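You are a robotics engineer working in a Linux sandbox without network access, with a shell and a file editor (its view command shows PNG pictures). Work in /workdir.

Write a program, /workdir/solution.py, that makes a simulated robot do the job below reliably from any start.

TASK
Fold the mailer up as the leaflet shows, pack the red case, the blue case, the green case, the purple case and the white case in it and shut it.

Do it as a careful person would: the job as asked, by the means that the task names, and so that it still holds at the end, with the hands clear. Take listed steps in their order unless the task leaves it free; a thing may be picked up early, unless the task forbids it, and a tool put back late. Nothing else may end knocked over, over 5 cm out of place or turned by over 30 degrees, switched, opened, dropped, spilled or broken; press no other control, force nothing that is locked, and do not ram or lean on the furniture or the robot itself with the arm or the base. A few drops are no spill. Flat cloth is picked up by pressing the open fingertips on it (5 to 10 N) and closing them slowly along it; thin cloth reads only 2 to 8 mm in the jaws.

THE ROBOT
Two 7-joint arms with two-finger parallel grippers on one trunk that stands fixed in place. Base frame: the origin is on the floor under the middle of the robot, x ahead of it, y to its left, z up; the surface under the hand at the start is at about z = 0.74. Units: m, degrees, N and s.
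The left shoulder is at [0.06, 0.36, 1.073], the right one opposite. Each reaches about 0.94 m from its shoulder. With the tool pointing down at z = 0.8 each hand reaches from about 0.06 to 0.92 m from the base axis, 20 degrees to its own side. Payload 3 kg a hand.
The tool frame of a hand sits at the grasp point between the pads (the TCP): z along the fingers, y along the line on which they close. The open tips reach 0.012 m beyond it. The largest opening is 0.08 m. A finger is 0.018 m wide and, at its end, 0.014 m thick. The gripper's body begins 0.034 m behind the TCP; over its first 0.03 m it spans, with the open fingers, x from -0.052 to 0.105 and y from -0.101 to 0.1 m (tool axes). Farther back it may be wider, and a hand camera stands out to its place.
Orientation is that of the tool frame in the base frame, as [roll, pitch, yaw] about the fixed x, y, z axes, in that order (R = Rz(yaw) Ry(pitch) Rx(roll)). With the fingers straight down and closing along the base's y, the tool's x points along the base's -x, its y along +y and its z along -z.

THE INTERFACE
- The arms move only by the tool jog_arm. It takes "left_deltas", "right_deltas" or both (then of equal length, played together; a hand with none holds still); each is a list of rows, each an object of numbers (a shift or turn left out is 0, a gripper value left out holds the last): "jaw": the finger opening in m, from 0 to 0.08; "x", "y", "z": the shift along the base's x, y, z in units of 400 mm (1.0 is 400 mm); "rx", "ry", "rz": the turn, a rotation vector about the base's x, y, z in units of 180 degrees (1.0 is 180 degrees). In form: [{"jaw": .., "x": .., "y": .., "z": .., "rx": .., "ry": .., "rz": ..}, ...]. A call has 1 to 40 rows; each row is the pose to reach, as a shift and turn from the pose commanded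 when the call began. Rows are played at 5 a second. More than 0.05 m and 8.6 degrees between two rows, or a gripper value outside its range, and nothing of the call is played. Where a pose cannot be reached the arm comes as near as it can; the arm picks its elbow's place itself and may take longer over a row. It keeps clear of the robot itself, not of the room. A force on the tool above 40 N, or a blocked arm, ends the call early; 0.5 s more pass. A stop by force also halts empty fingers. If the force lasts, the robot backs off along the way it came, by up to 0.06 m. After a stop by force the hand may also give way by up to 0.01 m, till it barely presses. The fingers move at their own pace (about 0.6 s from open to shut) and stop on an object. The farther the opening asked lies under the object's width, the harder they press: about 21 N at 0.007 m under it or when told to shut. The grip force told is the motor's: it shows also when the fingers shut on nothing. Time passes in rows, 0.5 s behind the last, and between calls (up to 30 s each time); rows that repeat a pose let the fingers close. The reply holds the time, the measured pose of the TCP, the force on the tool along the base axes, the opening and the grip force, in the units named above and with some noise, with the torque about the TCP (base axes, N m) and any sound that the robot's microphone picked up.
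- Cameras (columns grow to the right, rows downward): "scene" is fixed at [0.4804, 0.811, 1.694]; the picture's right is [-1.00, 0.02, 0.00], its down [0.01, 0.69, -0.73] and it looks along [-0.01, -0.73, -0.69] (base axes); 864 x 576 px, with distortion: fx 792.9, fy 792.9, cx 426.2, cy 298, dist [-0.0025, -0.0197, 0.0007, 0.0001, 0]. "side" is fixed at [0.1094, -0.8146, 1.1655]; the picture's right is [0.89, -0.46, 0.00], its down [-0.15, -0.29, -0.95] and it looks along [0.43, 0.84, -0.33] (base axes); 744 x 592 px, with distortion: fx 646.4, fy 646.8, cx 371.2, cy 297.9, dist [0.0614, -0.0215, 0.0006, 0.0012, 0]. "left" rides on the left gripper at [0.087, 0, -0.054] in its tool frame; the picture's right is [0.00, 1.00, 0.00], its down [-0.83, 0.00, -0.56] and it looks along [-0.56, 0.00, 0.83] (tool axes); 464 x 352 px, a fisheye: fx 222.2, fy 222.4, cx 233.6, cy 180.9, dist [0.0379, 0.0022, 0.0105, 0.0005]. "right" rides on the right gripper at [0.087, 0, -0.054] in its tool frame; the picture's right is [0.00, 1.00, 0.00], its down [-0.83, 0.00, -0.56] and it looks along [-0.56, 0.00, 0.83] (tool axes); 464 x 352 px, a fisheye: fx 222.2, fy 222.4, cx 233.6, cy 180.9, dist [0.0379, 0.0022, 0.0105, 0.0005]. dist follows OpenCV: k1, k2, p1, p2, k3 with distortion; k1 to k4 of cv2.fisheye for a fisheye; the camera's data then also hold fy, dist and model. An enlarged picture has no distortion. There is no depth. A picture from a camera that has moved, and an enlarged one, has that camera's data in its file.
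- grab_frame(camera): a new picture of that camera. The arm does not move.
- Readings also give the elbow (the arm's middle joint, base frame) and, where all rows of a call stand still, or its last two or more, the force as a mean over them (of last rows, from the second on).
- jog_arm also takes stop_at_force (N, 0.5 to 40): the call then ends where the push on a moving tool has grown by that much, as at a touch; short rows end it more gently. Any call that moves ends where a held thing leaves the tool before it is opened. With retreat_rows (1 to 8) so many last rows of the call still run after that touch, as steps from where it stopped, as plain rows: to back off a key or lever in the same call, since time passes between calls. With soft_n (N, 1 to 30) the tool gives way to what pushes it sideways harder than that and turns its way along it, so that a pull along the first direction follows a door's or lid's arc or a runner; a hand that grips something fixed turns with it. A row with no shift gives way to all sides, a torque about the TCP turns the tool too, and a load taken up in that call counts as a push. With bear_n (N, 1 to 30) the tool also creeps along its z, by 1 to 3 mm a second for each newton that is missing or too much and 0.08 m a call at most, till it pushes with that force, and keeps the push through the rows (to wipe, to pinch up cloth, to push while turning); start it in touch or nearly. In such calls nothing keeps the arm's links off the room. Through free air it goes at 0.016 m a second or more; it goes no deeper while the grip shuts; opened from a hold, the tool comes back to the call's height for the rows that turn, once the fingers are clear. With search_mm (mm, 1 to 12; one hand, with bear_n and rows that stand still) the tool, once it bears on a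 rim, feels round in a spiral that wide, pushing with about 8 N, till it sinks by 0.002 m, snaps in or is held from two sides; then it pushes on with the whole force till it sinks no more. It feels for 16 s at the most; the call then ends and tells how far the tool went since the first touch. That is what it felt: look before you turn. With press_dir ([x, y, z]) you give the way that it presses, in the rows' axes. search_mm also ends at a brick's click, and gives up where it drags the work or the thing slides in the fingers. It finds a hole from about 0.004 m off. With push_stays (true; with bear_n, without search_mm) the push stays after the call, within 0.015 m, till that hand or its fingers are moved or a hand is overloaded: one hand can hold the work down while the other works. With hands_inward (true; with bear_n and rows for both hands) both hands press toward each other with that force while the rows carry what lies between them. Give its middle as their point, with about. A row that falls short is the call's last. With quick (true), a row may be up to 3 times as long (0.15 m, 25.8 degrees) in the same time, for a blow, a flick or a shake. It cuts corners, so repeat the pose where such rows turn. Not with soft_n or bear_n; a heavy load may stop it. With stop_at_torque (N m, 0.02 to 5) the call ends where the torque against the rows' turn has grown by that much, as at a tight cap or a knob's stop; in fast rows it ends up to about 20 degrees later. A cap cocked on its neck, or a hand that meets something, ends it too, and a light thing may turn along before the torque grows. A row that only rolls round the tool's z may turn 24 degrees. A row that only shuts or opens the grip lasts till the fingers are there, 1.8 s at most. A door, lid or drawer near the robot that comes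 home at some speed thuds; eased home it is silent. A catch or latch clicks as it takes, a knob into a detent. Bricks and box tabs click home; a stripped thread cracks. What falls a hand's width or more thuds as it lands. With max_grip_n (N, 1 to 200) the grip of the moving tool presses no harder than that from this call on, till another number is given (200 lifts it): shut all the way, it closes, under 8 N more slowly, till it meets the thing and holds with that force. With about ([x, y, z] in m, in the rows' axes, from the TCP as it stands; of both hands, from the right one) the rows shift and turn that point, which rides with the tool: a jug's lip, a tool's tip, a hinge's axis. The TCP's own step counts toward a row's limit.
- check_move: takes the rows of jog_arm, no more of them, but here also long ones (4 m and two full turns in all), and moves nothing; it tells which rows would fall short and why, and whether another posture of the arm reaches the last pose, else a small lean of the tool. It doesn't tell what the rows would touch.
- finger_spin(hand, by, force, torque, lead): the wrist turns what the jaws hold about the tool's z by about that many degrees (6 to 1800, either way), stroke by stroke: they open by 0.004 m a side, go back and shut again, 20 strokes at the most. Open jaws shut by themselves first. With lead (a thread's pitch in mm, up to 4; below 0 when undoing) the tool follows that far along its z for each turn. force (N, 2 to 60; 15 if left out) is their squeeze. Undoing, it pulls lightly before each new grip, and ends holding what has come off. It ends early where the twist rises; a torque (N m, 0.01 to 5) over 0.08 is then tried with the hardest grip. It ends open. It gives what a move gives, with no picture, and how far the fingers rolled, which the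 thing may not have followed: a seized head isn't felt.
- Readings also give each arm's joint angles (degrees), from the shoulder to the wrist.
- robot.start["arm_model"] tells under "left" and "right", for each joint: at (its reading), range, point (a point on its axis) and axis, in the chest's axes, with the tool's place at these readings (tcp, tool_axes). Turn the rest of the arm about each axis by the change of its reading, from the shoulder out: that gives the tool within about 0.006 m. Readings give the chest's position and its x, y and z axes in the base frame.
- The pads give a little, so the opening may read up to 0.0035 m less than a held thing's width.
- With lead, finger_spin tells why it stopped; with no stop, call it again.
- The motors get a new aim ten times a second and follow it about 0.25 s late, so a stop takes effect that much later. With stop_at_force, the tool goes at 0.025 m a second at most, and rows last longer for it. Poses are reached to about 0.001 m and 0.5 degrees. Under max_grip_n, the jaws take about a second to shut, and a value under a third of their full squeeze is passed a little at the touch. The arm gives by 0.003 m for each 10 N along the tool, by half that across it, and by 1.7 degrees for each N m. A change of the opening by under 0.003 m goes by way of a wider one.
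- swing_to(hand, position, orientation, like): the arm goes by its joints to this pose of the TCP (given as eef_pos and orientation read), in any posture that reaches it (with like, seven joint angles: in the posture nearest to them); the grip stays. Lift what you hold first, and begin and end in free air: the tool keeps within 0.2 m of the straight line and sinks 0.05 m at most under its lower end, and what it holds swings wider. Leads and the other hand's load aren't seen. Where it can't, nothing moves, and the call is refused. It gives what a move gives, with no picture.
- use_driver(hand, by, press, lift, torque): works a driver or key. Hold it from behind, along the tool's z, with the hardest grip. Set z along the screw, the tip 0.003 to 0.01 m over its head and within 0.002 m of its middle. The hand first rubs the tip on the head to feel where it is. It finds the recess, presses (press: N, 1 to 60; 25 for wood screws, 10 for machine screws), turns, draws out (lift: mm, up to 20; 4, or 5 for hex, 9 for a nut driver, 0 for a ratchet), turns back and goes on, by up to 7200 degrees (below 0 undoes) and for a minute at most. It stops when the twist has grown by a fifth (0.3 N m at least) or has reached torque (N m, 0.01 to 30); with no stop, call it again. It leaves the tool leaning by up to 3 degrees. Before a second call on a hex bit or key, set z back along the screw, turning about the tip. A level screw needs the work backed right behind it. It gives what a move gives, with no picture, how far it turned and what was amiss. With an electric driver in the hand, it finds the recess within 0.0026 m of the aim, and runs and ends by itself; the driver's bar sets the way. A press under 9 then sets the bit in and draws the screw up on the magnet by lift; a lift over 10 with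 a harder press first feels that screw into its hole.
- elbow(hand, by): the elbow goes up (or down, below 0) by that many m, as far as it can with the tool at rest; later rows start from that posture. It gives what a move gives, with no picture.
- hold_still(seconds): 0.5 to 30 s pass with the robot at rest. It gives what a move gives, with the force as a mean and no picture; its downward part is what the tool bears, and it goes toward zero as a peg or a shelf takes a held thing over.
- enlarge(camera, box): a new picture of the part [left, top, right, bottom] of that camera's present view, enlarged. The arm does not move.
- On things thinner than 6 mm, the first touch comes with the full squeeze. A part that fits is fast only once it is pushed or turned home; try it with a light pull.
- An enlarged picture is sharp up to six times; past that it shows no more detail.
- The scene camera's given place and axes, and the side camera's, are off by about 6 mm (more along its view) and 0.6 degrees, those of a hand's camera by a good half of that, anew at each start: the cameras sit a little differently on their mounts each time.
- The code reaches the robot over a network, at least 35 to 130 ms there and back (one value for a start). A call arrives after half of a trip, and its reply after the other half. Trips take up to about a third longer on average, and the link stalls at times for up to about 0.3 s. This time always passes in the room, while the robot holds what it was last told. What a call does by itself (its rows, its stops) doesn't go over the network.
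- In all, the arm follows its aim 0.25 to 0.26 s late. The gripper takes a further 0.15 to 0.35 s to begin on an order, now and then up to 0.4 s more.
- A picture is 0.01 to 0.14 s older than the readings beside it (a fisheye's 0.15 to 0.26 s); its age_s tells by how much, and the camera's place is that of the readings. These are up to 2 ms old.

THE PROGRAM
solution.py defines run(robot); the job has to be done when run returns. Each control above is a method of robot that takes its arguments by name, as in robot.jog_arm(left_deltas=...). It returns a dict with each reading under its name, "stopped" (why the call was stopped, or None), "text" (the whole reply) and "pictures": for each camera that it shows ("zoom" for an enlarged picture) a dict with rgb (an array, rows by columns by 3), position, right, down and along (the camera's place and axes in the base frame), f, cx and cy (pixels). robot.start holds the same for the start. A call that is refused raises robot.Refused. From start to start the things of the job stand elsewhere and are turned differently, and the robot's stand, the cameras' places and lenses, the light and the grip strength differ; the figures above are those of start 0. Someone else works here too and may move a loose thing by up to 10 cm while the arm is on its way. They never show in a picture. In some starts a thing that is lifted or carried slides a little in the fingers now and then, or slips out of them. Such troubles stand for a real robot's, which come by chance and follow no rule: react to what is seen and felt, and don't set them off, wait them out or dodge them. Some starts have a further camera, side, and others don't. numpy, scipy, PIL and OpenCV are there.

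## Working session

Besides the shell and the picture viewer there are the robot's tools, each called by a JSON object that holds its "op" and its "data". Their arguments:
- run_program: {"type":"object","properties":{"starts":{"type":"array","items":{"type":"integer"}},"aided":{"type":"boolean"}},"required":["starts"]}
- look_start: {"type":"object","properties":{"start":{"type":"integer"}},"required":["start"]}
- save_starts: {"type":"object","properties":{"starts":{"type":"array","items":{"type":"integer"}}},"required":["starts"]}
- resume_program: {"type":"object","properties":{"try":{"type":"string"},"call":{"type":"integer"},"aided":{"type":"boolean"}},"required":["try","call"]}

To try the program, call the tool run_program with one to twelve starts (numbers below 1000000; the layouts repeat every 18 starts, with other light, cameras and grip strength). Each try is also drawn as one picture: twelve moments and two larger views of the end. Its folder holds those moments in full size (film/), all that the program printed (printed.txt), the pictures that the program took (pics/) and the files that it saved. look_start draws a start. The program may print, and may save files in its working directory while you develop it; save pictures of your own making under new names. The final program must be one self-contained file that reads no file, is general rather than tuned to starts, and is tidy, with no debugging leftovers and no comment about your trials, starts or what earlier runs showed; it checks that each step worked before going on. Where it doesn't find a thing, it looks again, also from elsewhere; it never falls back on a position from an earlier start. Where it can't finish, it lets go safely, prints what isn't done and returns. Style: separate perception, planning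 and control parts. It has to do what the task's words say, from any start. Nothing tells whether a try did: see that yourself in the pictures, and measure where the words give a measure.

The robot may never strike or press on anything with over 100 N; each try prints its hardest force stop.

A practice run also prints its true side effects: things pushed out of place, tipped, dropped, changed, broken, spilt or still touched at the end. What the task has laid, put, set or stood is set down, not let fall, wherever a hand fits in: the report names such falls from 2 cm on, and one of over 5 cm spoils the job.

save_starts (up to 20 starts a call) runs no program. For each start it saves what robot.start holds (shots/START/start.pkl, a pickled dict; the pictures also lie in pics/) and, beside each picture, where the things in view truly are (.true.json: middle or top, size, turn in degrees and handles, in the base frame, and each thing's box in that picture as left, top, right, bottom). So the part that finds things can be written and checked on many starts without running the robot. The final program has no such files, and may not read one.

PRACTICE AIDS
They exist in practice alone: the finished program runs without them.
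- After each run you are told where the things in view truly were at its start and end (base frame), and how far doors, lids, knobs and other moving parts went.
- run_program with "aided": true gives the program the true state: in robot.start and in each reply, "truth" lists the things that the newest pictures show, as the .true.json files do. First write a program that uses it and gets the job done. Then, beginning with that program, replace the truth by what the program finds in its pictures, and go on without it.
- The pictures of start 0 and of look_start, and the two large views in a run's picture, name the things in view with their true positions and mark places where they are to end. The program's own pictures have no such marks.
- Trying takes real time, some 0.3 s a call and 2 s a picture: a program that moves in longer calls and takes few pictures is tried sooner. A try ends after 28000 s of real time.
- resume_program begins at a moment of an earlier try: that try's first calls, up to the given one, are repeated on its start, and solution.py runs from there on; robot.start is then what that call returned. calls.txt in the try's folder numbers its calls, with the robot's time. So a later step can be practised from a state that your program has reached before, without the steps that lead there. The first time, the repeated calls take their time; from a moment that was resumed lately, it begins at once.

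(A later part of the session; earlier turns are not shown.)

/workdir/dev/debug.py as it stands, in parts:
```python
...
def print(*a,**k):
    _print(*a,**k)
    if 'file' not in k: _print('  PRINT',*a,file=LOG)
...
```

```bash
cd /workdir && ./lg 069_start4 '8' | tail -42; echo; ./lg 069_start10 8 | tail -40; ./lg 069_start13 8 | tail -40
```

```text
== 069_start4
#### 8 shutting the lid (call 298, 705 s)
300 710s swing_elbow<pin J[[16, -6, -2, 148, 0, 39, -76], [10, -4, 36, 154, -39, 21, 84]] | 
302 713s lower<touch |r -84,-66.3,53.7 F-0,1,1 j0.1/27 | 
303 716s touch<pin |r -84,-66.4,49.3 F-0,-1,0 j0.1/27 |  touch
304 718s pin<lower_lid |r -84,-66.1,48.4 F-5,-1,19 j0.1/28 | 
306 722s lower<lower_lid |l 61,157.4,52.2 F-0,1,0 j80.2/0 |r y-66.3 F20 | 
307 726s lower_lid<shut |l 63,13.9,142.6 F-0,1,-1 j80.2/0 |r y-66.4 F22 | l=9 M0.3,-0.0,-92 t2
308 728s lower_lid<shut |l 63,17.8,112.9 F0,2,2 j80.2/0 |r y-66.4 F21 | f=79 M0.9,-0.1,-92 t0
309 731s lower_lid<shut |l 63,-2.5,101.9 F1,-1,8 j80.2/0 |r y-66.4 F21 | l=22 f=63
310 734s lower_lid<shut |l y-2.4 F10 |r -190,-19.8,129.4 F-2,-0,0 j0.1/27 | 
311 736s lower_lid<shut |l y-2.4 F8 |r -78,22.9,176.6 F1,0,-1 j0.1/27 | 
312 738s lower_lid<shut |r -78,2.8,139.2 F-1,0,2 j0.1/27 | l=32
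313 741s lower_lid<shut |l -64,-36.2,79.9 F-0,-1,-0 j80.2/0 |r 77,-37.7,93.7 F2,0,1 j0.1/28 | l=66
314 742s lower_lid<shut |l 63,-31.8,78.9 F0,0,0 j69.7/0 | 
315 744s steer<lower_lid |l 62,-33.5,73.1 F0,-0,-0 j69.7/0 | 
316 745s lower_lid<shut |r -190,-21.7,128.4 F1,-0,-0 j0.1/27 | 
317 746s steer<tuck_flap |l 62,-33.4,73.5 F-1,0,2 j69.7/0 | 
318 752s steer<tuck_flap |l 62,-21.2,66.6 F-0,-0,3 j40.8/3 | f=120 M0.6,-2.0,-93 t0
319 753s steer<tuck_flap |l 62,-21.4,67.8 F-1,-0,3 j41.1/4 | 
320 755s steer<tuck_flap |l 62,-22.6,66.0 F0,-1,4 j41.1/4 | 
321 756s steer<tuck_flap |l 62,-23.8,64.2 F0,0,3 j41.0/4 | l=70
322 757s steer<tuck_flap |l 62,-23.4,63.9 F0,-1,3 j41.0/3 | l=72
323 758s steer<tuck_flap |l 62,-24.2,63.3 F-1,0,3 j41.1/4 | 
324 760s steer<tuck_flap |l 62,-24.0,61.7 F1,-1,4 j41.7/4 | l=76
325 761s steer<tuck_flap |l 62,-23.7,61.1 F2,-0,6 j42.3/8 | l=78 f=115
326 763s steer<tuck_flap |l 62,-31.3,60.0 F0,0,2 j58.4/0 | l=81 f=94
327 764s steer<tuck_flap |l 62,-30.0,61.0 F-0,0,3 j58.4/0 | l=85 f=90
328 765s steer<tuck_flap |l 62,-31.2,57.7 F-0,1,2 j58.3/0 | l=88
329 767s steer<tuck_flap |l 62,-32.2,52.5 F1,1,2 j58.4/0 | l=93 f=86
330 768s shut |l 61,-31.9,76.9 F-0,0,-1 j58.3/0 | be-=90
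  FIT 2v matched 0.95 cpu 3.1 err [ 3.7 -0.3  0.2] fw=83/89 w+=104/96 w-=105/96 f=64/86 bw=93/26 l=86/93

== 069_start10
#### 8 shutting the lid (call 320, 741 s)
322 747s swing_elbow<pin J[[-33, 8, 67, 146, -52, 20, 76], [-25, 6, 39, 134, -5, 41, -72]] | 
324 750s lower<touch |l -85,-65.5,55.2 F0,0,-0 j0.1/33 | 
325 752s touch<pin |l -85,-66.8,49.8 F-1,-0,0 j0.1/32 |  touch
326 754s pin<lower_lid |l -85,-66.5,48.8 F-4,-2,18 j0.1/32 | 
328 759s lower<lower_lid |l y-66.9 F20 |r 63,157.9,53.1 F1,-0,0 j79.8/0 | 
329 762s lower_lid<shut |l y-66.9 F19 |r 62,15.5,143.7 F1,1,-0 j79.8/0 | l=9
330 764s lower_lid<shut |l y-66.8 F19 |r 61,18.0,113.6 F0,1,2 j79.8/0 | l=7 f=78
331 767s lower_lid<shut |l y-67.1 F19 |r 61,-2.5,103.9 F3,-0,14 j79.8/0 | l=20 f=66 M0.8,-1.7,-96 t0
332 771s lower_lid<shut |l -191,-20.1,129.6 F-0,0,0 j0.1/33 |r y-2.6 F12 | l=22
333 772s lower_lid<shut |l -79,21.6,178.3 F0,-1,-0 j0.1/32 |r y-2.7 F9 | 
334 774s lower_lid<shut |l -77,2.9,138.7 F-0,0,3 j0.1/32 | l=32
335 777s lower_lid<shut |l -76,-36.4,92.8 F0,1,1 j0.1/32 |r 63,-35.4,79.8 F0,0,-1 j79.8/0 | l=66 f=63
336 778s lower_lid<shut |r 62,-31.4,77.2 F0,-0,0 j69.9/0 | 
337 780s steer<lower_lid |r 62,-33.0,73.9 F0,-0,0 j69.9/0 | 
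338 781s lower_lid<shut |l -190,-20.1,128.1 F-0,-0,0 j0.1/33 | l=63
339 782s steer<tuck_flap |r 62,-32.5,72.9 F-0,0,2 j69.9/1 | 
340 785s steer<tuck_flap |r 61,-27.7,75.9 F-1,-0,2 j55.0/3 | l=56 f=94 M-0.6,-9.5,-97 t0 stopped in row 10 (right hand): the held thing left the tool; the commanded pose is now the measured 
341 789s steer<tuck_flap |r 61,-20.9,71.5 F2,1,12 j41.9/17 | f=71 M-1.3,-12.6,-97 t0
342 790s steer<tuck_flap |r 61,-20.6,70.8 F3,1,20 j43.3/22 | l=60 f=68
343 792s shut |r 62,-23.3,82.5 F-0,-2,2 j50.6/4 | bw=78 l=54 f=71 M-2.1,-27.7,-96 t0 stopped in row 5 (right hand): the held thing left the tool; the commanded pose is now the measured one
347 796s swing_elbow<raise_elbows J[[0, 17, 28, 125, -12, 40, -55], [5, 13, 18, 130, -6, 39, -64]] | 
  FIT 2v matched 0.89 cpu 16.3 err [ 1.9 -0.1  0.2] fe-=80/90 w+=102/94 w-=103/94 bw=52/51 l=34/35
== 069_start13
#### 8 shutting the lid (call 371, 856 s)
373 863s swing_elbow<pin J[[-8, 24, 47, 124, -57, 34, 82], [-21, 18, 29, 118, -12, 46, -76]] | 
375 866s lower<touch |l -85,-66.5,53.6 F0,1,1 j0.0/23 | 
376 868s touch<pin |l -85,-66.2,49.2 F0,-0,1 j0.0/23 |  touch
377 871s pin<lower_lid |l -85,-65.4,48.5 F-1,-2,18 j0.0/23 | 
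379 875s lower<lower_lid |l y-66.3 F21 |r 61,158.7,52.2 F0,-1,1 j80.0/0 | 
380 879s lower_lid<shut |l y-66.3 F18 |r 62,14.5,143.6 F-1,1,-0 j80.0/0 | l=9
381 881s lower_lid<shut |l y-66.1 F20 |r 61,16.2,112.8 F1,1,2 j80.0/0 | f=79
382 883s lower_lid<shut |l y-66.4 F19 |r 61,-0.7,104.5 F1,-2,14 j80.0/0 | l=19 f=67 M0.8,-1.3,-90 t0
383 887s lower_lid<shut |l -192,-21.0,125.6 F-0,1,-0 j0.0/23 |r y-0.6 F14 | bw=91
384 889s lower_lid<shut |l -77,21.0,176.8 F-1,0,0 j0.0/23 |r y-1.0 F12 | l=23
385 891s lower_lid<shut |l -79,3.6,138.5 F-2,-0,6 j0.0/23 | l=32
386 894s lower_lid<shut |l -79,-35.9,91.1 F0,0,1 j0.0/24 |r 62,-35.7,79.1 F-1,-0,0 j80.0/0 | l=67 f=64 M2.2,2.3,-90 t0
387 895s lower_lid<shut |r 62,-32.3,78.2 F-0,-0,0 j69.8/0 | 
388 896s steer<lower_lid |r 63,-33.3,72.9 F0,0,-0 j69.8/0 | 
389 898s lower_lid<shut |l -191,-19.5,125.6 F-0,-0,0 j0.0/23 | l=65
390 899s steer<tuck_flap |r 62,-33.2,73.1 F0,0,2 j69.8/0 | 
391 902s steer<tuck_flap |r 61,-25.5,75.5 F-0,1,1 j56.4/0 | l=58 f=69 M0.7,-9.1,-93 t0 stopped in row 10 (right hand): the held thing left the tool; the commanded pose is now the measured on
392 905s steer<tuck_flap |r 61,-19.9,68.2 F0,-0,3 j46.7/16 | l=61
393 907s steer<tuck_flap |r 61,-19.9,72.1 F0,1,10 j43.4/14 | l=56
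394 908s steer<tuck_flap |r 61,-22.4,71.7 F1,1,16 j44.9/19 | f=67
395 910s shut |r 63,-26.0,82.4 F1,-1,2 j40.3/0 | bw=82 l=52 M0.5,-24.1,-93 t0 stopped in row 5 (right hand): the held thing left the tool; the commanded pose is now the measured one
399 914s swing_elbow<raise_elbows J[[18, 31, 12, 101, -7, 49, -58], [-4, 22, 18, 116, -10, 44, -70]] | 
  FIT 2v matched 0.83 cpu 13.6 err [ 0.9 -0.7  0.8] w+=103/93 w-=103/93 bw=54/51 l=33/36
```

```bash
cd /workdir && ./lg 069_start7 4 | cut -c1-170 | head -90
```

```text
== 069_start7
#### 4 folding and latching the front wall (call 120, 299 s)
122 306s swing_elbow<pin J[[-3, 15, 14, 120, -5, 45, -76], [-12, 58, 59, 85, -47, 61, -37]] | 
124 310s lower<touch |r -64,85.7,20.5 F0,0,0 j79.6/0 | 
125 312s touch<pin |r -65,84.8,16.5 F-0,-1,0 j79.6/0 |  touch
126 314s pin<pin_card |r -64,86.0,16.0 F-4,-6,23 j79.5/0 |  M0.2,1.7,-90 t0
128 321s lower<raise_front |l 61,-178.2,-5.8 F-0,1,0 j28.9/0 |r y84.8 F27 | 
129 325s raise_front<fold_front |l 62,-168.5,-5.0 F-0,1,1 j27.6/0 |r y85.0 F26 |  touch
130 330s raise_front<fold_front |l 63,-148.8,49.5 F-0,-3,-1 j27.3/0 |r y85.6 F25 | fw=25 wt=9 iw=8 bw=3 M0.1,0.9,-90 t3
131 334s raise_front<fold_front |l 62,-80.9,78.8 F-2,-2,0 j27.8/0 |r y84.8 F26 | fw=90 bw=0 s+=90 fe-=90 M-0.1,0.1,-90 t0
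132 340s wait<raise_front |r y87.5 F26 | wt=6 iw=5
133 342s raise_front<fold_front |l 63,-66.2,74.2 F3,-5,1 j27.4/0 |r y85.1 F25 | wt=23 iw=12 fe-=103
134 344s raise_front<fold_front |l 63,-57.8,67.2 F1,-5,1 j27.3/0 |r y85.0 F26 | fw=92 wt=41 s-=90 fe-=107
135 346s raise_front<fold_front |l 63,-52.0,58.6 F0,-6,2 j27.4/0 |r y84.9 F25 | wt=58
136 348s raise_front<fold_front |l 63,-49.6,50.0 F1,-2,6 j27.4/0 |r y84.8 F25 | wt=80 iw=10
137 349s raise_front<fold_front |l 63,-46.5,55.3 F-0,-2,2 j33.2/0 |r y84.9 F25 | wt=68 iw=6 fe-=93
138 351s press_inner_wall<fold_front |l 62,-43.4,47.7 F-0,-1,4 j33.4/0 |r y84.8 F26 | wt=88 iw=8
139 353s press_inner_wall<fold_front |l 62,-41.0,42.6 F0,-1,6 j33.5/0 |r y84.8 F25 | wt=97 iw=11
140 355s press_inner_wall<fold_front |l 62,-40.5,39.6 F1,-1,7 j33.5/0 |r y84.8 F25 | iw=15 fe-=91
141 356s press_inner_wall<fold_front |l 62,-39.8,36.3 F-0,-1,7 j33.7/0 |r y84.8 F25 | iw=20
142 359s press_inner_wall<fold_front |l 63,-41.8,30.9 F1,-4,10 j29.7/0 |r y85.4 F25 | iw=39 M0.8,1.4,-91 t0 stopped in row 6 (left hand): the held thing left the tool; th
143 362s press_inner_wall<fold_front |l 61,-41.9,20.5 F0,2,4 j29.7/1 |r y84.8 F25 | iw=48
144 363s press_inner_wall<fold_front |l 62,-41.9,17.0 F-0,3,2 j30.0/1 |r y84.7 F25 | iw=50
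145 364s squeeze_front<fold_front |l 62,-43.0,15.6 F-0,1,0 j27.2/4 | fw=89 iw=55 stopped in row 2 (right hand): passed its at 40 N 
  PRINT Looking again: stopped in row 2 (right hand): the force on the tool passed its limit at 40 N (the readings are from after the stop); the commanded pose is now the
146 366s let_go<fold_front |l 553,144.9,81.5 F-1,0,1 j26.2/0 | fw=53 wt=57 iw=27 fe-=87 M600.0,86.0,-92 t0 stopped in row 7 (left hand): the held thing left the tool; the
150 371s swing_elbow<raise_elbows J[[2, 9, 14, 134, -4, 37, -71], [-28, 38, 65, 116, -44, 54, -29]] | 
151 373s swing_elbow<raise_elbows J[[2, 9, 14, 134, -4, 37, -71], [9, 20, 24, 119, -11, 44, -50]] | 
  FIT 2v matched 1.00 cpu 1.5 err [ 0.9 -0.1  0. ] fw=53/53 wt=51/57 iw=35/27
153 379s swing_elbow<pin J[[-1, 4, 13, 136, -1, 41, -77], [-11, 57, 57, 84, -45, 61, -36]] | 
155 383s lower<touch |r -64,84.8,20.2 F-1,1,-0 j79.8/0 | 
156 385s touch<pin |r -65,84.7,16.6 F0,0,-1 j79.8/0 |  touch
157 388s pin<pin_card |r -64,85.7,15.8 F-3,-7,23 j79.8/1 | 
159 392s lower<raise_front |l 62,-68.5,47.8 F-0,-0,0 j61.7/0 |r y84.8 F28 | 
160 396s raise_front<fold_front |l 63,-46.9,45.4 F4,-5,0 j41.6/28 |r y86.3 F25 | fw=74 wt=31 iw=60 M0.4,1.7,-92 t0
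161 398s press_inner_wall<fold_front |l 62,-45.4,45.4 F0,-3,0 j42.0/27 |r y84.8 F26 | fw=76 wt=36
162 399s press_inner_wall<fold_front |l 62,-43.1,41.5 F1,-4,3 j41.8/26 |r y84.7 F25 | fw=80 wt=40
163 401s press_inner_wall<fold_front |l 62,-42.6,41.5 F4,-8,14 j39.9/37 |r y84.7 F25 | wt=27 iw=72
164 404s press_inner_wall<fold_front |l 63,-48.6,51.8 F3,-6,-3 j38.5/40 |r y85.7 F25 | fw=71 wt=2 iw=88 bw=3 M0.2,1.0,-93 t3
165 406s press_inner_wall<fold_front |l 63,-44.5,45.4 F1,-3,-2 j38.3/39 |r y84.7 F24 | fw=80 iw=90 bw=1 M0.5,-0.0,-93 t1
166 408s press_inner_wall<fold_front |l 63,-42.3,42.1 F3,-3,4 j38.4/38 |r y84.7 F25 | fw=83 wt=6
167 409s press_inner_wall<fold_front |l 63,-41.3,41.9 F4,-5,14 j38.4/39 |r y84.7 F25 | fe-=89
168 411s press_inner_wall<fold_front |l 63,-40.1,42.0 F5,-6,23 j38.4/38 |r y84.7 F25 | fw=87 wt=4
169 414s press_inner_wall<fold_front |l 63,-49.2,51.5 F3,-5,-2 j38.4/39 |r y85.2 F26 | fw=72 wt=-2 M0.5,-0.0,-93 t3
170 416s press_inner_wall<fold_front |l 63,-44.6,44.8 F2,-3,-2 j38.3/38 |r y84.6 F26 | fw=80 wt=2 M0.6,-0.5,-93 t1
171 417s press_inner_wall<fold_front |l 63,-42.7,41.9 F3,-3,4 j38.3/38 |r y84.7 F26 | fw=83 wt=7
172 419s press_inner_wall<fold_front |l 63,-42.2,42.0 F5,-5,14 j38.3/38 |r y84.7 F25 | 
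173 420s press_inner_wall<fold_front |l 63,-40.3,42.1 F5,-5,25 j38.3/39 |r y84.7 F25 | fw=87 wt=3
174 423s press_inner_wall<fold_front |l 63,-48.8,51.4 F2,-5,-2 j38.5/38 |r y85.1 F26 | fw=72 wt=-2 M0.7,0.6,-93 t3
175 425s press_inner_wall<fold_front |l 63,-44.8,45.3 F3,-3,-1 j38.4/38 |r y84.6 F26 | fw=80 wt=2 M0.8,0.2,-93 t1
176 427s press_inner_wall<fold_front |l 63,-42.5,42.4 F3,-4,6 j38.4/38 |r y84.6 F26 | fw=83 wt=6
177 428s press_inner_wall<fold_front |l 63,-41.6,42.2 F5,-5,16 j38.4/38 |r y84.8 F25 | 
178 431s press_inner_wall<fold_front |l 63,-48.9,51.7 F4,-6,-2 j38.4/38 |r y84.9 F26 | fw=73 wt=-3 M0.8,0.3,-93 t3
179 433s press_inner_wall<fold_front |l 63,-44.5,45.1 F0,-3,-2 j38.5/38 |r y84.6 F26 | fw=80 wt=2 M0.8,0.1,-93 t1
180 435s press_inner_wall<fold_front |l 63,-42.1,42.5 F3,-4,6 j38.5/38 |r y84.7 F26 | fw=83 wt=6
181 436s press_inner_wall<fold_front |l 63,-41.6,42.5 F5,-5,16 j38.5/38 |r y84.7 F25 | 
182 439s press_inner_wall<fold_front |l 63,-48.5,51.9 F2,-5,-2 j38.4/39 |r y85.0 F26 | fw=72 wt=-3 M0.9,0.2,-93 t3
  PRINT Looking again: the inner wall would not go down
183 441s grip<let_go |l 558,151.1,51.4 F-1,-0,-1 j56.5/0 |r y18.7 F26 | fw=62 wt=14 iw=53 M606.0,87.0,-93 t0
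184 443s let_go<fold_front |l 561,149.4,109.6 F-0,0,0 j56.2/0 |r y18.7 F24 | wt=16 fe-=87
188 448s swing_elbow<raise_elbows J[[-10, 10, 26, 133, -7, 38, -69], [9, 22, 24, 118, -12, 42, -49]] | 
  FIT 2v matched 0.94 cpu 1.5 err [ 0.6 -0.4  0.1] fw=43/53 wt=84/16 iw=98/53
190 454s swing_elbow<pin J[[-13, 5, 25, 134, -3, 41, -76], [-10, 57, 56, 82, -45, 61, -36]] | 
192 458s lower<touch |r -64,85.1,20.4 F0,-0,-0 j79.5/0 | 
193 460s touch<pin |r -64,85.5,16.5 F1,0,0 j79.5/0 |  touch
194 462s pin<pin_card |r -63,86.6,15.8 F-4,-6,22 j79.5/0 |  M0.4,1.4,-93 t0
196 466s lower<raise_front |l 62,-73.3,42.3 F1,-1,-1 j61.9/0 |r y85.5 F28 | 
197 472s raise_front<fold_front |l 62,-46.3,46.2 F1,-3,-0 j36.9/1 |r y86.0 F27 | fw=82
198 473s press_inner_wall<fold_front |l 62,-44.6,45.8 F1,-2,-1 j36.9/2 |r y85.7 F27 | 
199 475s press_inner_wall<fold_front |l 62,-42.1,41.2 F0,-2,0 j37.0/1 |r y85.5 F27 | fw=85 fe-=89
200 476s press_inner_wall<fold_front |l 62,-41.6,36.9 F-1,-3,2 j32.9/1 |r y85.6 F26 | fw=89
201 478s press_inner_wall<fold_front |l 62,-41.9,33.3 F0,-3,2 j32.9/1 |r y85.5 F26 | 
202 480s press_inner_wall<fold_front |l 62,-41.1,32.9 F3,-5,16 j33.3/2 |r y85.6 F25 | 
203 483s press_inner_wall<fold_front |l 62,-47.7,53.3 F0,-3,-2 j33.6/2 |r y85.9 F25 | fw=82 iw=47 M0.4,1.3,-93 t2
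204 485s press_inner_wall<fold_front |l 62,-45.0,45.9 F-1,-3,-1 j33.5/2 |r y85.5 F25 | fw=85 M0.3,0.9,-93 t0
205 487s press_inner_wall<fold_front |l 62,-42.7,41.3 F-0,-2,1 j33.5/1 |r y85.5 F25 | 
206 488s press_inner_wall<fold_front |l 63,-41.8,37.4 F-0,-3,2 j33.5/1 |r y85.5 F25 | fw=88
207 490s press_inner_wall<fold_front |l 63,-41.3,33.0 F1,-2,2 j33.5/2 |r y85.5 F25 | 
208 492s press_inner_wall<fold_front |l 63,-41.0,32.8 F3,-3,16 j33.6/2 |r y85.6 F26 | 
209 495s press_inner_wall<fold_front |l 62,-47.6,53.1 F-1,-3,-2 j33.6/2 |r y85.7 F28 | fw=83 M1.2,0.7,-93 t2
210 497s press_inner_wall<fold_front |l 62,-44.6,46.6 F0,-3,1 j33.5/1 |r y85.5 F27 |  M1.2,0.5,-93 t0
211 498s press_inner_wall<fold_front |l 62,-42.3,40.6 F-0,-2,0 j33.5/1 |r y85.5 F27 | fw=87
212 500s press_inner_wall<fold_front |l 62,-41.4,37.2 F0,-2,1 j33.5/1 |r y85.6 F27 | 
213 502s press_inner_wall<fold_front |l 62,-42.0,33.2 F-0,-2,1 j33.5/2 |r y85.5 F27 | 
214 504s press_inner_wall<fold_front |l 62,-41.3,33.0 F2,-4,16 j33.5/2 |r y85.5 F26 | 
215 506s press_inner_wall<fold_front |l 62,-47.7,53.0 F0,-3,-2 j33.0/1 |r y85.8 F27 | fw=82
216 508s press_inner_wall<fold_front |l 62,-44.6,46.5 F-0,-3,1 j32.9/2 |r y85.5 F26 | fw=85 iw=45
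217 510s press_inner_wall<fold_front |l 62,-41.9,41.2 F-0,-2,1 j32.9/1 |r y85.5 F27 | fw=87
218 512s press_inner_wall<fold_front |l 62,-41.6,37.2 F1,-3,2 j32.9/1 |r y85.5 F27 | 
219 514s press_inner_wall<fold_front |l 62,-41.7,32.9 F0,-2,2 j32.9/1 |r y85.5 F27 | 
```

```bash
cd /workdir && for s in 4 10 13; do ./lg 069_start$s 4 | cut -c1-170 | grep -A40 -m1 'press_inner' | grep -v swing; done; grep -B3 -A3 'out of reach' runs/069_start13/log.txt | cut -c1-220 | head -40
```

```text
137 350s press_inner_wall<fold_front |l 63,-43.5,47.8 F0,-1,5 j33.7/0 |r y84.9 F26 | wt=87 iw=8
138 352s press_inner_wall<fold_front |l 62,-41.6,42.7 F0,-1,6 j33.8/0 |r y84.9 F27 | wt=98 iw=11 s-=90
139 353s press_inner_wall<fold_front |l 62,-39.8,39.3 F0,-1,8 j33.8/0 |r y84.9 F26 | iw=15 fe-=90
140 355s press_inner_wall<fold_front |l 62,-39.9,35.4 F-1,-1,7 j33.7/0 |r y84.9 F26 | iw=22
141 357s press_inner_wall<fold_front |l 63,-41.6,28.4 F-1,-0,8 j30.7/2 |r y84.9 F27 | iw=36
142 358s press_inner_wall<fold_front |l 63,-41.2,23.8 F-0,-3,8 j30.8/4 |r y84.9 F26 | iw=42
143 360s press_inner_wall<fold_front |l 63,-41.2,19.9 F-0,-3,7 j31.1/4 |r y84.9 F26 | iw=45
144 362s squeeze_front<fold_front |l 63,-43.0,19.0 F-0,0,3 j41.6/1 |r y84.9 F27 | fw=87 iw=41 stopped in row 3 (left hand): the held thing left the tool; the commanded po
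145 363s squeeze_front<fold_front |l 63,-46.6,18.1 F1,2,1 j24.1/12 |r y84.6 F27 | iw=58
146 364s squeeze_front<fold_front |l 62,-48.7,18.8 F-0,3,1 j21.3/15 |r y84.8 F27 | wt=90 iw=70
147 366s squeeze_front<fold_front |l 62,-50.8,19.5 F-0,1,4 j15.8/12 |r y84.9 F27 | fw=89 wt=75 iw=93
148 368s squeeze_front<fold_front |l 62,-54.0,19.7 F1,-0,9 j8.9/37 |r y84.9 F27 | wt=73 iw=107
149 370s fold_front |l y-53.9 F11 |r -169,61.9,164.5 F0,0,-0 j80.1/0 | 
150 372s latch_front<fold_front |l 62,-53.9,19.1 F3,-2,15 j9.2/16 | wt=80 iw=101 M-1.9,0.3,-92 t0
151 373s latch_front<fold_front |l 62,-53.7,18.8 F2,-5,19 j9.2/16 |  heard: click, click
152 374s latch_front<fold_front |l 62,-53.5,18.8 F0,-3,7 j9.2/16 | 
153 376s grip<latch_front |l 62,-53.6,18.8 F-0,0,0 j24.4/0 | iw=98
154 378s latch_front<fold_front |l 63,-28.2,21.9 F0,1,0 j79.8/0 | 
  FIT 2v matched 0.98 cpu 1.7 err [-0.5  0.2 -0.2] fw=90/89 wt=81/80 iw=97/98
159 391s press_inner_wall<fold_front |l y85.4 F26 |r 61,-43.5,48.2 F0,-2,6 j34.2/0 | wt=82 iw=13 fe+=96
160 393s press_inner_wall<fold_front |l y85.4 F26 |r 62,-40.9,42.2 F1,-1,5 j34.3/0 | wt=95 s+=90
161 395s press_inner_wall<fold_front |l y85.4 F26 |r 61,-40.2,37.5 F1,-0,7 j34.5/0 | wt=98 iw=18
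162 396s press_inner_wall<fold_front |l y85.4 F26 |r 61,-39.5,34.6 F1,-2,8 j34.8/1 | iw=22 fe+=92
163 398s press_inner_wall<fold_front |l y85.4 F25 |r 61,-41.3,28.8 F0,-3,8 j44.4/0 | iw=30 stopped in row 6 (right hand): the held thing left the tool; the commanded pose
164 400s press_inner_wall<fold_front |l y85.3 F26 |r 62,-42.1,21.2 F-1,0,6 j30.2/2 | iw=45 fe+=90
165 401s press_inner_wall<fold_front |l y85.4 F26 |r 62,-42.0,18.8 F-1,-1,6 j30.3/2 | iw=48
166 402s squeeze_front<fold_front |l y85.3 F26 |r 63,-43.7,17.5 F0,-1,2 j28.8/6 | iw=52 stopped in row 3 (right hand): the held thing left the tool; the commanded pose is
167 404s squeeze_front<fold_front |l y85.4 F26 |r 62,-47.3,18.3 F1,2,1 j23.5/13 | wt=96 iw=61
168 406s squeeze_front<fold_front |l y85.5 F26 |r 62,-50.5,18.5 F-0,1,2 j18.4/1 | wt=78 iw=88 stopped in row 3 (right hand): the held thing left the tool; the commanded p
169 408s squeeze_front<fold_front |l y85.3 F26 |r 61,-51.8,17.9 F-1,1,4 j15.0/8 | wt=73 iw=98
170 410s squeeze_front<fold_front |l y85.6 F26 |r 62,-53.5,17.9 F-2,-0,5 j9.1/31 | wt=71 iw=109
171 412s fold_front |l -168,59.1,163.9 F-1,0,0 j80.0/0 |r y-53.8 F5 | s-=91 fe-=90
172 414s latch_front<fold_front |r 62,-53.0,17.4 F3,-1,11 j9.3/14 | wt=76 iw=104
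173 415s latch_front<fold_front |r 61,-53.1,17.0 F1,-0,13 j9.3/14 | wt=80 iw=100 heard: click, click
174 416s latch_front<fold_front |r 62,-53.8,17.0 F-1,-0,1 j9.3/14 | 
175 417s grip<latch_front |r 62,-53.8,17.0 F-0,-0,0 j24.1/0 | 
176 419s latch_front<fold_front |r 60,-28.6,22.5 F0,0,0 j80.1/0 | 
  FIT 2v matched 0.96 cpu 1.9 err [ 0.4  0.1 -0.1] fe-=81/90 be-=90/96 fw=89/89 wt=81/80 iw=97/98
162 408s press_inner_wall<fold_front |l y85.3 F26 |r 62,-43.8,48.0 F0,-1,5 j33.7/0 | wt=87
163 410s press_inner_wall<fold_front |l y85.3 F26 |r 61,-40.7,42.9 F-1,-1,6 j33.7/0 | wt=97 iw=12 s+=90
164 412s press_inner_wall<fold_front |l y85.3 F26 |r 62,-39.5,39.9 F-0,-0,8 j33.8/0 | wt=99 iw=15
165 413s press_inner_wall<fold_front |l y85.3 F26 |r 61,-39.2,35.3 F0,0,7 j34.1/0 | iw=24
166 415s press_inner_wall<fold_front |l y85.3 F26 |r 61,-39.9,29.4 F0,1,7 j30.5/2 | iw=35
167 417s press_inner_wall<fold_front |l y85.3 F26 |r 61,-39.9,22.6 F-1,2,4 j30.8/2 | iw=43
168 418s press_inner_wall<fold_front |l y85.3 F26 |r 62,-39.9,20.1 F-1,3,3 j31.0/3 | iw=46 stopped in row 4 (right hand): the held thing left the tool; the commanded pose
169 419s squeeze_front<fold_front |l y84.8 F26 |r 62,-43.8,18.0 F-2,4,2 j27.4/4 | fw=89 iw=54 stopped in row 3 (right hand): the held thing left the tool; the commanded p
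170 421s squeeze_front<fold_front |l y85.7 F25 |r 61,-44.3,18.0 F0,3,1 j24.0/9 | iw=59
171 423s squeeze_front<fold_front |l y85.3 F25 |r 62,-46.3,18.6 F-1,3,1 j20.8/13 | wt=88 iw=72
172 424s squeeze_front<fold_front |l y85.3 F26 |r 61,-48.6,19.5 F0,2,4 j16.0/11 | wt=76 iw=92
173 426s squeeze_front<fold_front |l y85.6 F25 |r 61,-51.3,19.7 F-2,2,5 j8.9/30 | wt=72 iw=108
174 428s fold_front |l -169,57.9,162.2 F-0,-0,0 j80.0/0 |r y-52.0 F5 | fe-=90
175 430s latch_front<fold_front |r 62,-51.8,19.0 F1,-4,13 j9.4/15 | wt=78 iw=102
176 431s latch_front<fold_front |r 62,-51.7,18.8 F0,-5,13 j9.4/16 | 
177 432s latch_front<fold_front |r 61,-51.3,17.8 F0,-4,14 j9.5/12 | wt=80 iw=100 heard: click, click
178 433s latch_front<fold_front |r 62,-51.7,17.6 F-1,-0,0 j9.5/13 | 
179 435s grip<latch_front |r 62,-50.8,17.8 F0,-0,0 j24.3/0 | 
180 437s latch_front<fold_front |r 62,-25.6,22.3 F0,0,0 j80.0/0 | 
  FIT 2v matched 0.99 cpu 2.0 err [-0.3  0.8  0.2] fw=89/89 wt=81/80 iw=97/98
238 586s travel<travel |r 40,196.3,58.3 F0,1,0 j75.9/0 | 
239 587s lower<crease_flap |r 40,196.0,48.0 F0,0,0 j75.9/0 |  right hand OOR: row 3 (row 3: the arm is stretched; short by 0.005 m and 0.0 degrees)
240 588s crease_flap<flap |r 40,194.9,38.4 F-1,1,0 j75.9/0 |  right hand OOR: row 1 (row 1: the arm is stretched; short by 0.02 m and 0.0 degrees)
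  PRINT Looking again: a pose was out of reach
241 589s grip<let_go |l 546,-28.9,27.3 F-0,0,0 j27.1/0 |  M602.0,-84.0,-89 t0
242 592s travel<views |r 131,97.4,170.0 F0,-1,-0 j79.5/0 | 
243 595s travel<views |l -131,101.0,167.2 F-0,1,0 j79.5/0 | 
--
250 608s travel<travel |r 39,196.0,59.1 F-0,1,-0 j75.8/0 | 
251 610s lower<crease_flap |r 40,194.3,28.5 F-0,-0,0 j75.8/0 |  right hand OOR: row 7 (row 7: the arm is stretched; short by 0.005 m and 0.0 degrees)
252 611s crease_flap<flap |r 40,194.2,25.9 F-1,1,0 j75.8/0 |  right hand OOR: row 1 (row 1: the arm is stretched; short by 0.007 m and 0.0 degrees)
  PRINT Looking again: a pose was out of reach
253 612s grip<let_go |l 545,-30.1,27.5 F0,0,0 j27.2/0 | iw=98 M601.0,-85.0,-89 t0
254 615s travel<views |r 129,99.7,170.5 F0,-0,-0 j79.6/0 | 
255 618s travel<views |l -132,101.5,170.5 F-0,0,0 j79.8/0 | 
--
262 631s travel<travel |r 41,197.6,58.0 F-2,-0,1 j75.7/0 | 
263 633s lower<crease_flap |r 41,193.8,24.0 F0,0,-0 j75.7/0 | 
264 634s crease_flap<flap |r 41,194.0,24.2 F0,-0,0 j75.7/0 |  right hand OOR: row 1 (row 1: the arm is stretched; short by 0.006 m and 0.0 degrees)
  PRINT Looking again: a pose was out of reach
265 636s grip<let_go |l 545,-30.6,28.0 F-0,0,0 j27.3/0 |  M601.0,-85.0,-89 t0
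266 638s travel<views |r 130,96.2,168.6 F1,-0,-0 j79.8/0 | 
267 641s travel<views |l -130,102.3,170.7 F-0,0,-0 j80.1/0 | 
```

```bash
cd /workdir && cat > solution.py <<'EOF'
def run(robot):
    for rows in (1,2,3):
      for d in (1,2,2.8,3.3,4,5,6.5,8):
        out=[]
        for k in range(4):
            robot.jog_arm(left_deltas=[{'jaw':0.07}]*2); robot.jog_arm(left_deltas=[{'jaw':0.05}]*5)
            r=robot.jog_arm(left_deltas=[{'jaw':(50-d)/1000,'z':0.005*(-1)**k}]+[{'z':0.005*(-1)**k*(j+2)} for j in range(rows-1)])
            a=r['left_opening']*1000; b=robot.hold_still(seconds=.5)['left_opening']*1000
            out.append(f'{a:.0f},{b:.0f}')
        print(rows,d,*out)
EOF
```

```text
(no output)
```

{"op": "run_program", "data": {"starts": [4], "aided": true}}

```text
start 4: the program ran to its end; ended at 564 s after 384 calls; force stops 0; side effects: none; picture: runs/070_start4/film.png
truly, at the start (base frame, m): mailer middle [0.547, 0.011, 0.741], turned -76.0 degrees; red case middle [0.559, 0.287, 0.753], turned -109.0 degrees; mailer inside top [0.549, 0.012, 0.743], turned -76.0 degrees; blue case middle [0.748, 0.236, 0.753], turned 63.0 degrees; green case middle [0.633, 0.238, 0.753], turned -141.0 degrees; purple case middle [0.435, -0.18, 0.753], turned -25.0 degrees; white case middle [0.752, -0.123, 0.753], turned 8.0 degrees; mailer right back ear middle [0.647, -0.083, 0.741], turned to 0.0 degrees (shut 90.0, open 0.0); mailer right side middle [0.575, -0.101, 0.741], turned to 0.0 degrees (shut 90.0, open 0.0); mailer right lid wing middle [0.716, -0.056, 0.741], turned to 0.0 degrees (shut 90.0, open 0.0); wooden cloth tray middle [0.564, -0.32, 0.76], turned -90.0 degrees; mailer right front ear middle [0.501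, -0.118, 0.741], turned to 0.0 degrees (shut 90.0, open 0.0); mailer back wall middle [0.621, 0.029, 0.741], turned to -0.0 degrees (shut 90.0, open 0.0); mailer lid middle [0.689, 0.045, 0.741], turned to -0.0 degrees (shut 90.0, open 0.0); casting flask middle [0.734, 0.48, 0.816], turned 90.0 degrees; mailer lid flap middle [0.752, 0.061, 0.741], turned to 0.0 degrees (shut 90.0, open 0.0)
truly, at the end (base frame, m): mailer middle [0.547, 0.011, 0.741], turned -76.0 degrees; red case middle [0.559, 0.287, 0.753], turned -109.0 degrees; mailer inside top [0.549, 0.012, 0.743], turned -76.0 degrees; blue case middle [0.748, 0.236, 0.753], turned 63.0 degrees; green case middle [0.633, 0.238, 0.753], turned -141.0 degrees; purple case middle [0.435, -0.18, 0.753], turned -25.0 degrees; white case middle [0.752, -0.123, 0.753], turned 8.0 degrees; mailer right back ear middle [0.647, -0.083, 0.741], turned to 0.0 degrees (shut 90.0, open 0.0); mailer right side middle [0.575, -0.101, 0.741], turned to 0.0 degrees (shut 90.0, open 0.0); mailer right lid wing middle [0.716, -0.056, 0.741], turned to 0.0 degrees (shut 90.0, open 0.0); wooden cloth tray middle [0.564, -0.32, 0.76], turned -90.0 degrees; mailer right front ear middle [0.501, -0.118, 0.741], turned to 0.0 degrees (shut 90.0, open 0.0); mailer back wall middle [0.621, 0.029, 0.741], turned to -0.0 degrees (shut 90.0, open 0.0); mailer lid middle [0.689, 0.045, 0.741], turned to -0.0 degrees (shut 90.0, open 0.0); casting flask middle [0.734, 0.48, 0.816], turned 90.0 degrees; mailer lid flap middle [0.752, 0.061, 0.741], turned to 0.0 degrees (shut 90.0, open 0.0)
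truly, parts that move: mailer right back ear turns from 90 (shut) to 0 (open) degrees: 0 at the start, 0 to 0 on the way, 0 at the end; mailer right side turns from 90 (shut) to 0 (open) degrees: 0 at the start, 0 to 0 on the way, 0 at the end; mailer right lid wing turns from 90 (shut) to 0 (open) degrees: 0 at the start, 0 to 0 on the way, 0 at the end; mailer right front ear turns from 90 (shut) to 0 (open) degrees: 0 at the start, 0 to 0 on the way, 0 at the end; mailer back wall turns from 90 (shut) to 0 (open) degrees: -0 at the start, -0 to -0 on the way, -0 at the end; mailer lid turns from 90 (shut) to 0 (open) degrees: -0 at the start, -0 to -0 on the way, -0 at the end; mailer lid flap turns from 90 (shut) to 0 (open) degrees: 0 at the start, 0 to 0 on the way, 0 at the end
1 1 49,49 49,49 49,49 49,49
1 2 48,48 48,48 48,48 48,48
1 2.8 47,47 47,47 47,47 47,47
1 3.3 47,47 47,47 47,47 47,47
1 4 46,46 46,46 46,46 46,46
1 5 45,45 45,45 45,45 45,45
1 6.5 43,43 43,43 43,43 43,43
1 8 42,42 42,42 42,42 42,42
2 1 49,49 49,49 49,49 49,49
2 2 48,48 48,48 48,48 48,48
2 2.8 47,47 47,47 47,47 47,47
2 3.3 47,47 47,47 47,47 47,47
2 4 46,46 46,46 46,46 46,46
2 5 45,45 45,45 45,45 45,45
2 6.5 43,43 43,43 43,43 43,43
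2 8 42,42 42,42 42,42 42,42
3 1 49,49 49,49 49,49 49,49
3 2 48,48 48,48 48,48 48,48
3 2.8 47,47 47,47 47,47 48,48
3 3.3 47,47 47,47 47,47 47,47
3 4 46,46 46,46 46,46 46,46
3 5 45,45 45,45 45,45 45,45
3 6.5 43,43 43,43 43,43 43,43
3 8 42,42 42,42 42,42 42,42
```

```bash
cd /workdir && head -3 runs/070_start4/calls.txt | cut -c1-200; python3 - <<'EOF'
import re
L=open('runs/070_start4/calls.txt').read().split('\n')
T=[float(re.search(r'([\d.]+) s',l)[1]) for l in L if re.search(r'([\d.]+) s',l)]
import numpy as np
T=np.array(T[-384:]).reshape(3,8,4,4); d=T[...,2]-T[...,1]; print(d.round(1).reshape(3,8,4).mean(2).round(2)); print((T[...,3]-T[...,2]).mean(2).round(2))
EOF
```

```text
1 1.5 s jog_arm
2 3.5 s jog_arm
3 4.8 s jog_arm
[[1.45 1.58 1.32 1.3  1.4  1.32 1.32 1.3 ]
 [1.58 1.68 1.5  1.38 1.35 1.35 0.98 1.15]
 [1.8  1.72 1.32 1.45 1.58 1.45 1.2  1.17]]
[[1.08 1.08 1.05 1.07 1.1  1.07 1.05 1.1 ]
 [1.1  1.08 1.07 1.07 1.1  1.13 1.1  1.1 ]
 [1.1  1.1  1.1  1.12 1.12 1.1  1.1  1.1 ]]
```

```bash
cd /workdir && cat > solution.py <<'EOF'
import numpy as np
def run(robot):
    p=np.array(robot.start['right_eef_pos']); g=np.array([0.45,-0.27,0.80])
    d=(g-p)/0.4
    robot.jog_arm(right_deltas=[dict(zip('xyz',map(float,d*k/12)),jaw=0.0) for k in range(1,13)])
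    r=robot.jog_arm(right_deltas=[{'z':-0.004*k/.4} for k in range(1,20)],stop_at_force=2); z0=r['right_eef_pos'][2]
    for d in (2,3.5,5,6.5,8):
        out=[]
        for gap in (4,8,11,14,17,20,24,28):
            z=r['right_eef_pos'][2]
            robot.jog_arm(left_deltas=[{'jaw':0.07}]*2,right_deltas=[{'z':(z0+gap/1000-z)/.4}]*2); robot.jog_arm(left_deltas=[{'jaw':0.05}]*5)
            r=robot.jog_arm(left_deltas=[{'jaw':(50-d)/1000}]+[{}]*11,right_deltas=[{'z':-0.004*k/.4} for k in range(1,13)],stop_at_force=2)
            out.append(f"{r['left_opening']*1000:.0f}")
        print(d,*out)
EOF
```

```text
(no output)
```

{"op": "run_program", "data": {"starts": [5], "aided": true}}

```text
start 5: the program ran to its end; ended at 207 s after 122 calls; force stops 5, the hardest at 40 N; side effects: pc tray is still touched; picture: runs/071_start5/film.png
truly, at the start (base frame, m): mailer middle [0.552, 0.009, 0.741], turned -86.0 degrees; red case middle [0.735, 0.208, 0.753], turned 70.0 degrees; mailer inside top [0.554, 0.009, 0.743], turned -86.0 degrees; blue case middle [0.522, 0.197, 0.753], turned -29.0 degrees; green case middle [0.445, 0.223, 0.753], turned -22.0 degrees; purple case middle [0.451, -0.19, 0.753], turned 71.0 degrees; white case middle [0.516, -0.168, 0.753], turned -169.0 degrees; casting flask middle [0.734, 0.48, 0.816], turned 90.0 degrees; claw ring pattern middle [0.561, 0.487, 0.766], turned -99.0 degrees; mailer right front ear middle [0.483, -0.11, 0.741], turned to 0.0 degrees (shut 90.0, open 0.0); mailer right side middle [0.559, -0.106, 0.741], turned to 0.0 degrees (shut 90.0, open 0.0); mailer left back ear middle [0.619, 0.129, 0.741], turned to 0.0 degrees (shut 90.0, open 0.0); claw ring pattern middle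 [0.561, 0.529, 0.766], turned -87.0 degrees; mailer right back ear middle [0.634, -0.101, 0.741], turned to 0.0 degrees (shut 90.0, open 0.0); mailer left lid wing middle [0.692, 0.124, 0.741], turned to 0.0 degrees (shut 90.0, open 0.0); mailer front wall middle [0.477, 0.004, 0.741], turned to -0.0 degrees (shut 90.0, open 0.0)
truly, at the end (base frame, m): mailer middle [0.552, 0.009, 0.741], turned -86.0 degrees; red case middle [0.735, 0.208, 0.753], turned 70.0 degrees; mailer inside top [0.554, 0.009, 0.743], turned -86.0 degrees; blue case middle [0.522, 0.197, 0.753], turned -29.0 degrees; green case middle [0.445, 0.223, 0.753], turned -22.0 degrees; purple case middle [0.451, -0.19, 0.753], turned 71.0 degrees; white case middle [0.516, -0.168, 0.753], turned -169.0 degrees; wooden cloth tray middle [0.57, -0.317, 0.76], turned -90.0 degrees; mailer right front ear middle [0.483, -0.11, 0.741], turned to 0.0 degrees (shut 90.0, open 0.0); mailer right side middle [0.559, -0.106, 0.741], turned to 0.0 degrees (shut 90.0, open 0.0); mailer right back ear middle [0.634, -0.101, 0.741], turned to 0.0 degrees (shut 90.0, open 0.0); mailer inner wall middle [0.434, 0.002, 0.741], turned to -0.0 degrees (shut 90.0, open 0.0); mailer wall top middle [0.455, 0.003, 0.741], turned to -0.0 degrees (shut 90.0, open 0.0); mailer front wall middle [0.477, 0.004, 0.741], turned to -0.0 degrees (shut 90.0, open 0.0); casting flask middle [0.734, 0.48, 0.816], turned 90.0 degrees; claw ring pattern middle [0.561, 0.487, 0.766], turned -99.0 degrees
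truly, parts that move: mailer right front ear turns from 90 (shut) to 0 (open) degrees: 0 at the start, 0 to 0 on the way, 0 at the end; mailer right side turns from 90 (shut) to 0 (open) degrees: 0 at the start, 0 to 0 on the way, 0 at the end; mailer left back ear turns from 90 (shut) to 0 (open) degrees: 0 at the start, 0 to 0 on the way, 0 at the end; mailer right back ear turns from 90 (shut) to 0 (open) degrees: 0 at the start, 0 to 0 on the way, 0 at the end; mailer left lid wing turns from 90 (shut) to 0 (open) degrees: 0 at the start, 0 to 0 on the way, 0 at the end; mailer front wall turns from 90 (shut) to 0 (open) degrees: -0 at the start, -0 to -0 on the way, -0 at the end; mailer inner wall turns from 90 (shut) to 0 (open) degrees: -0 at the start, -0 to -0 on the way, -0 at the end; mailer wall top turns from 90 (shut) to 0 (open) degrees: -0 at the start, -0 to -0 on the way, -0 at the end
2 48 48 48 48 48 48 48 48
3.5 46 46 46 46 46 46 46 46
5 45 45 45 45 45 45 45 45
6.5 44 44 44 44 44 44 44 44
8 42 42 42 42 42 42 42 42
```

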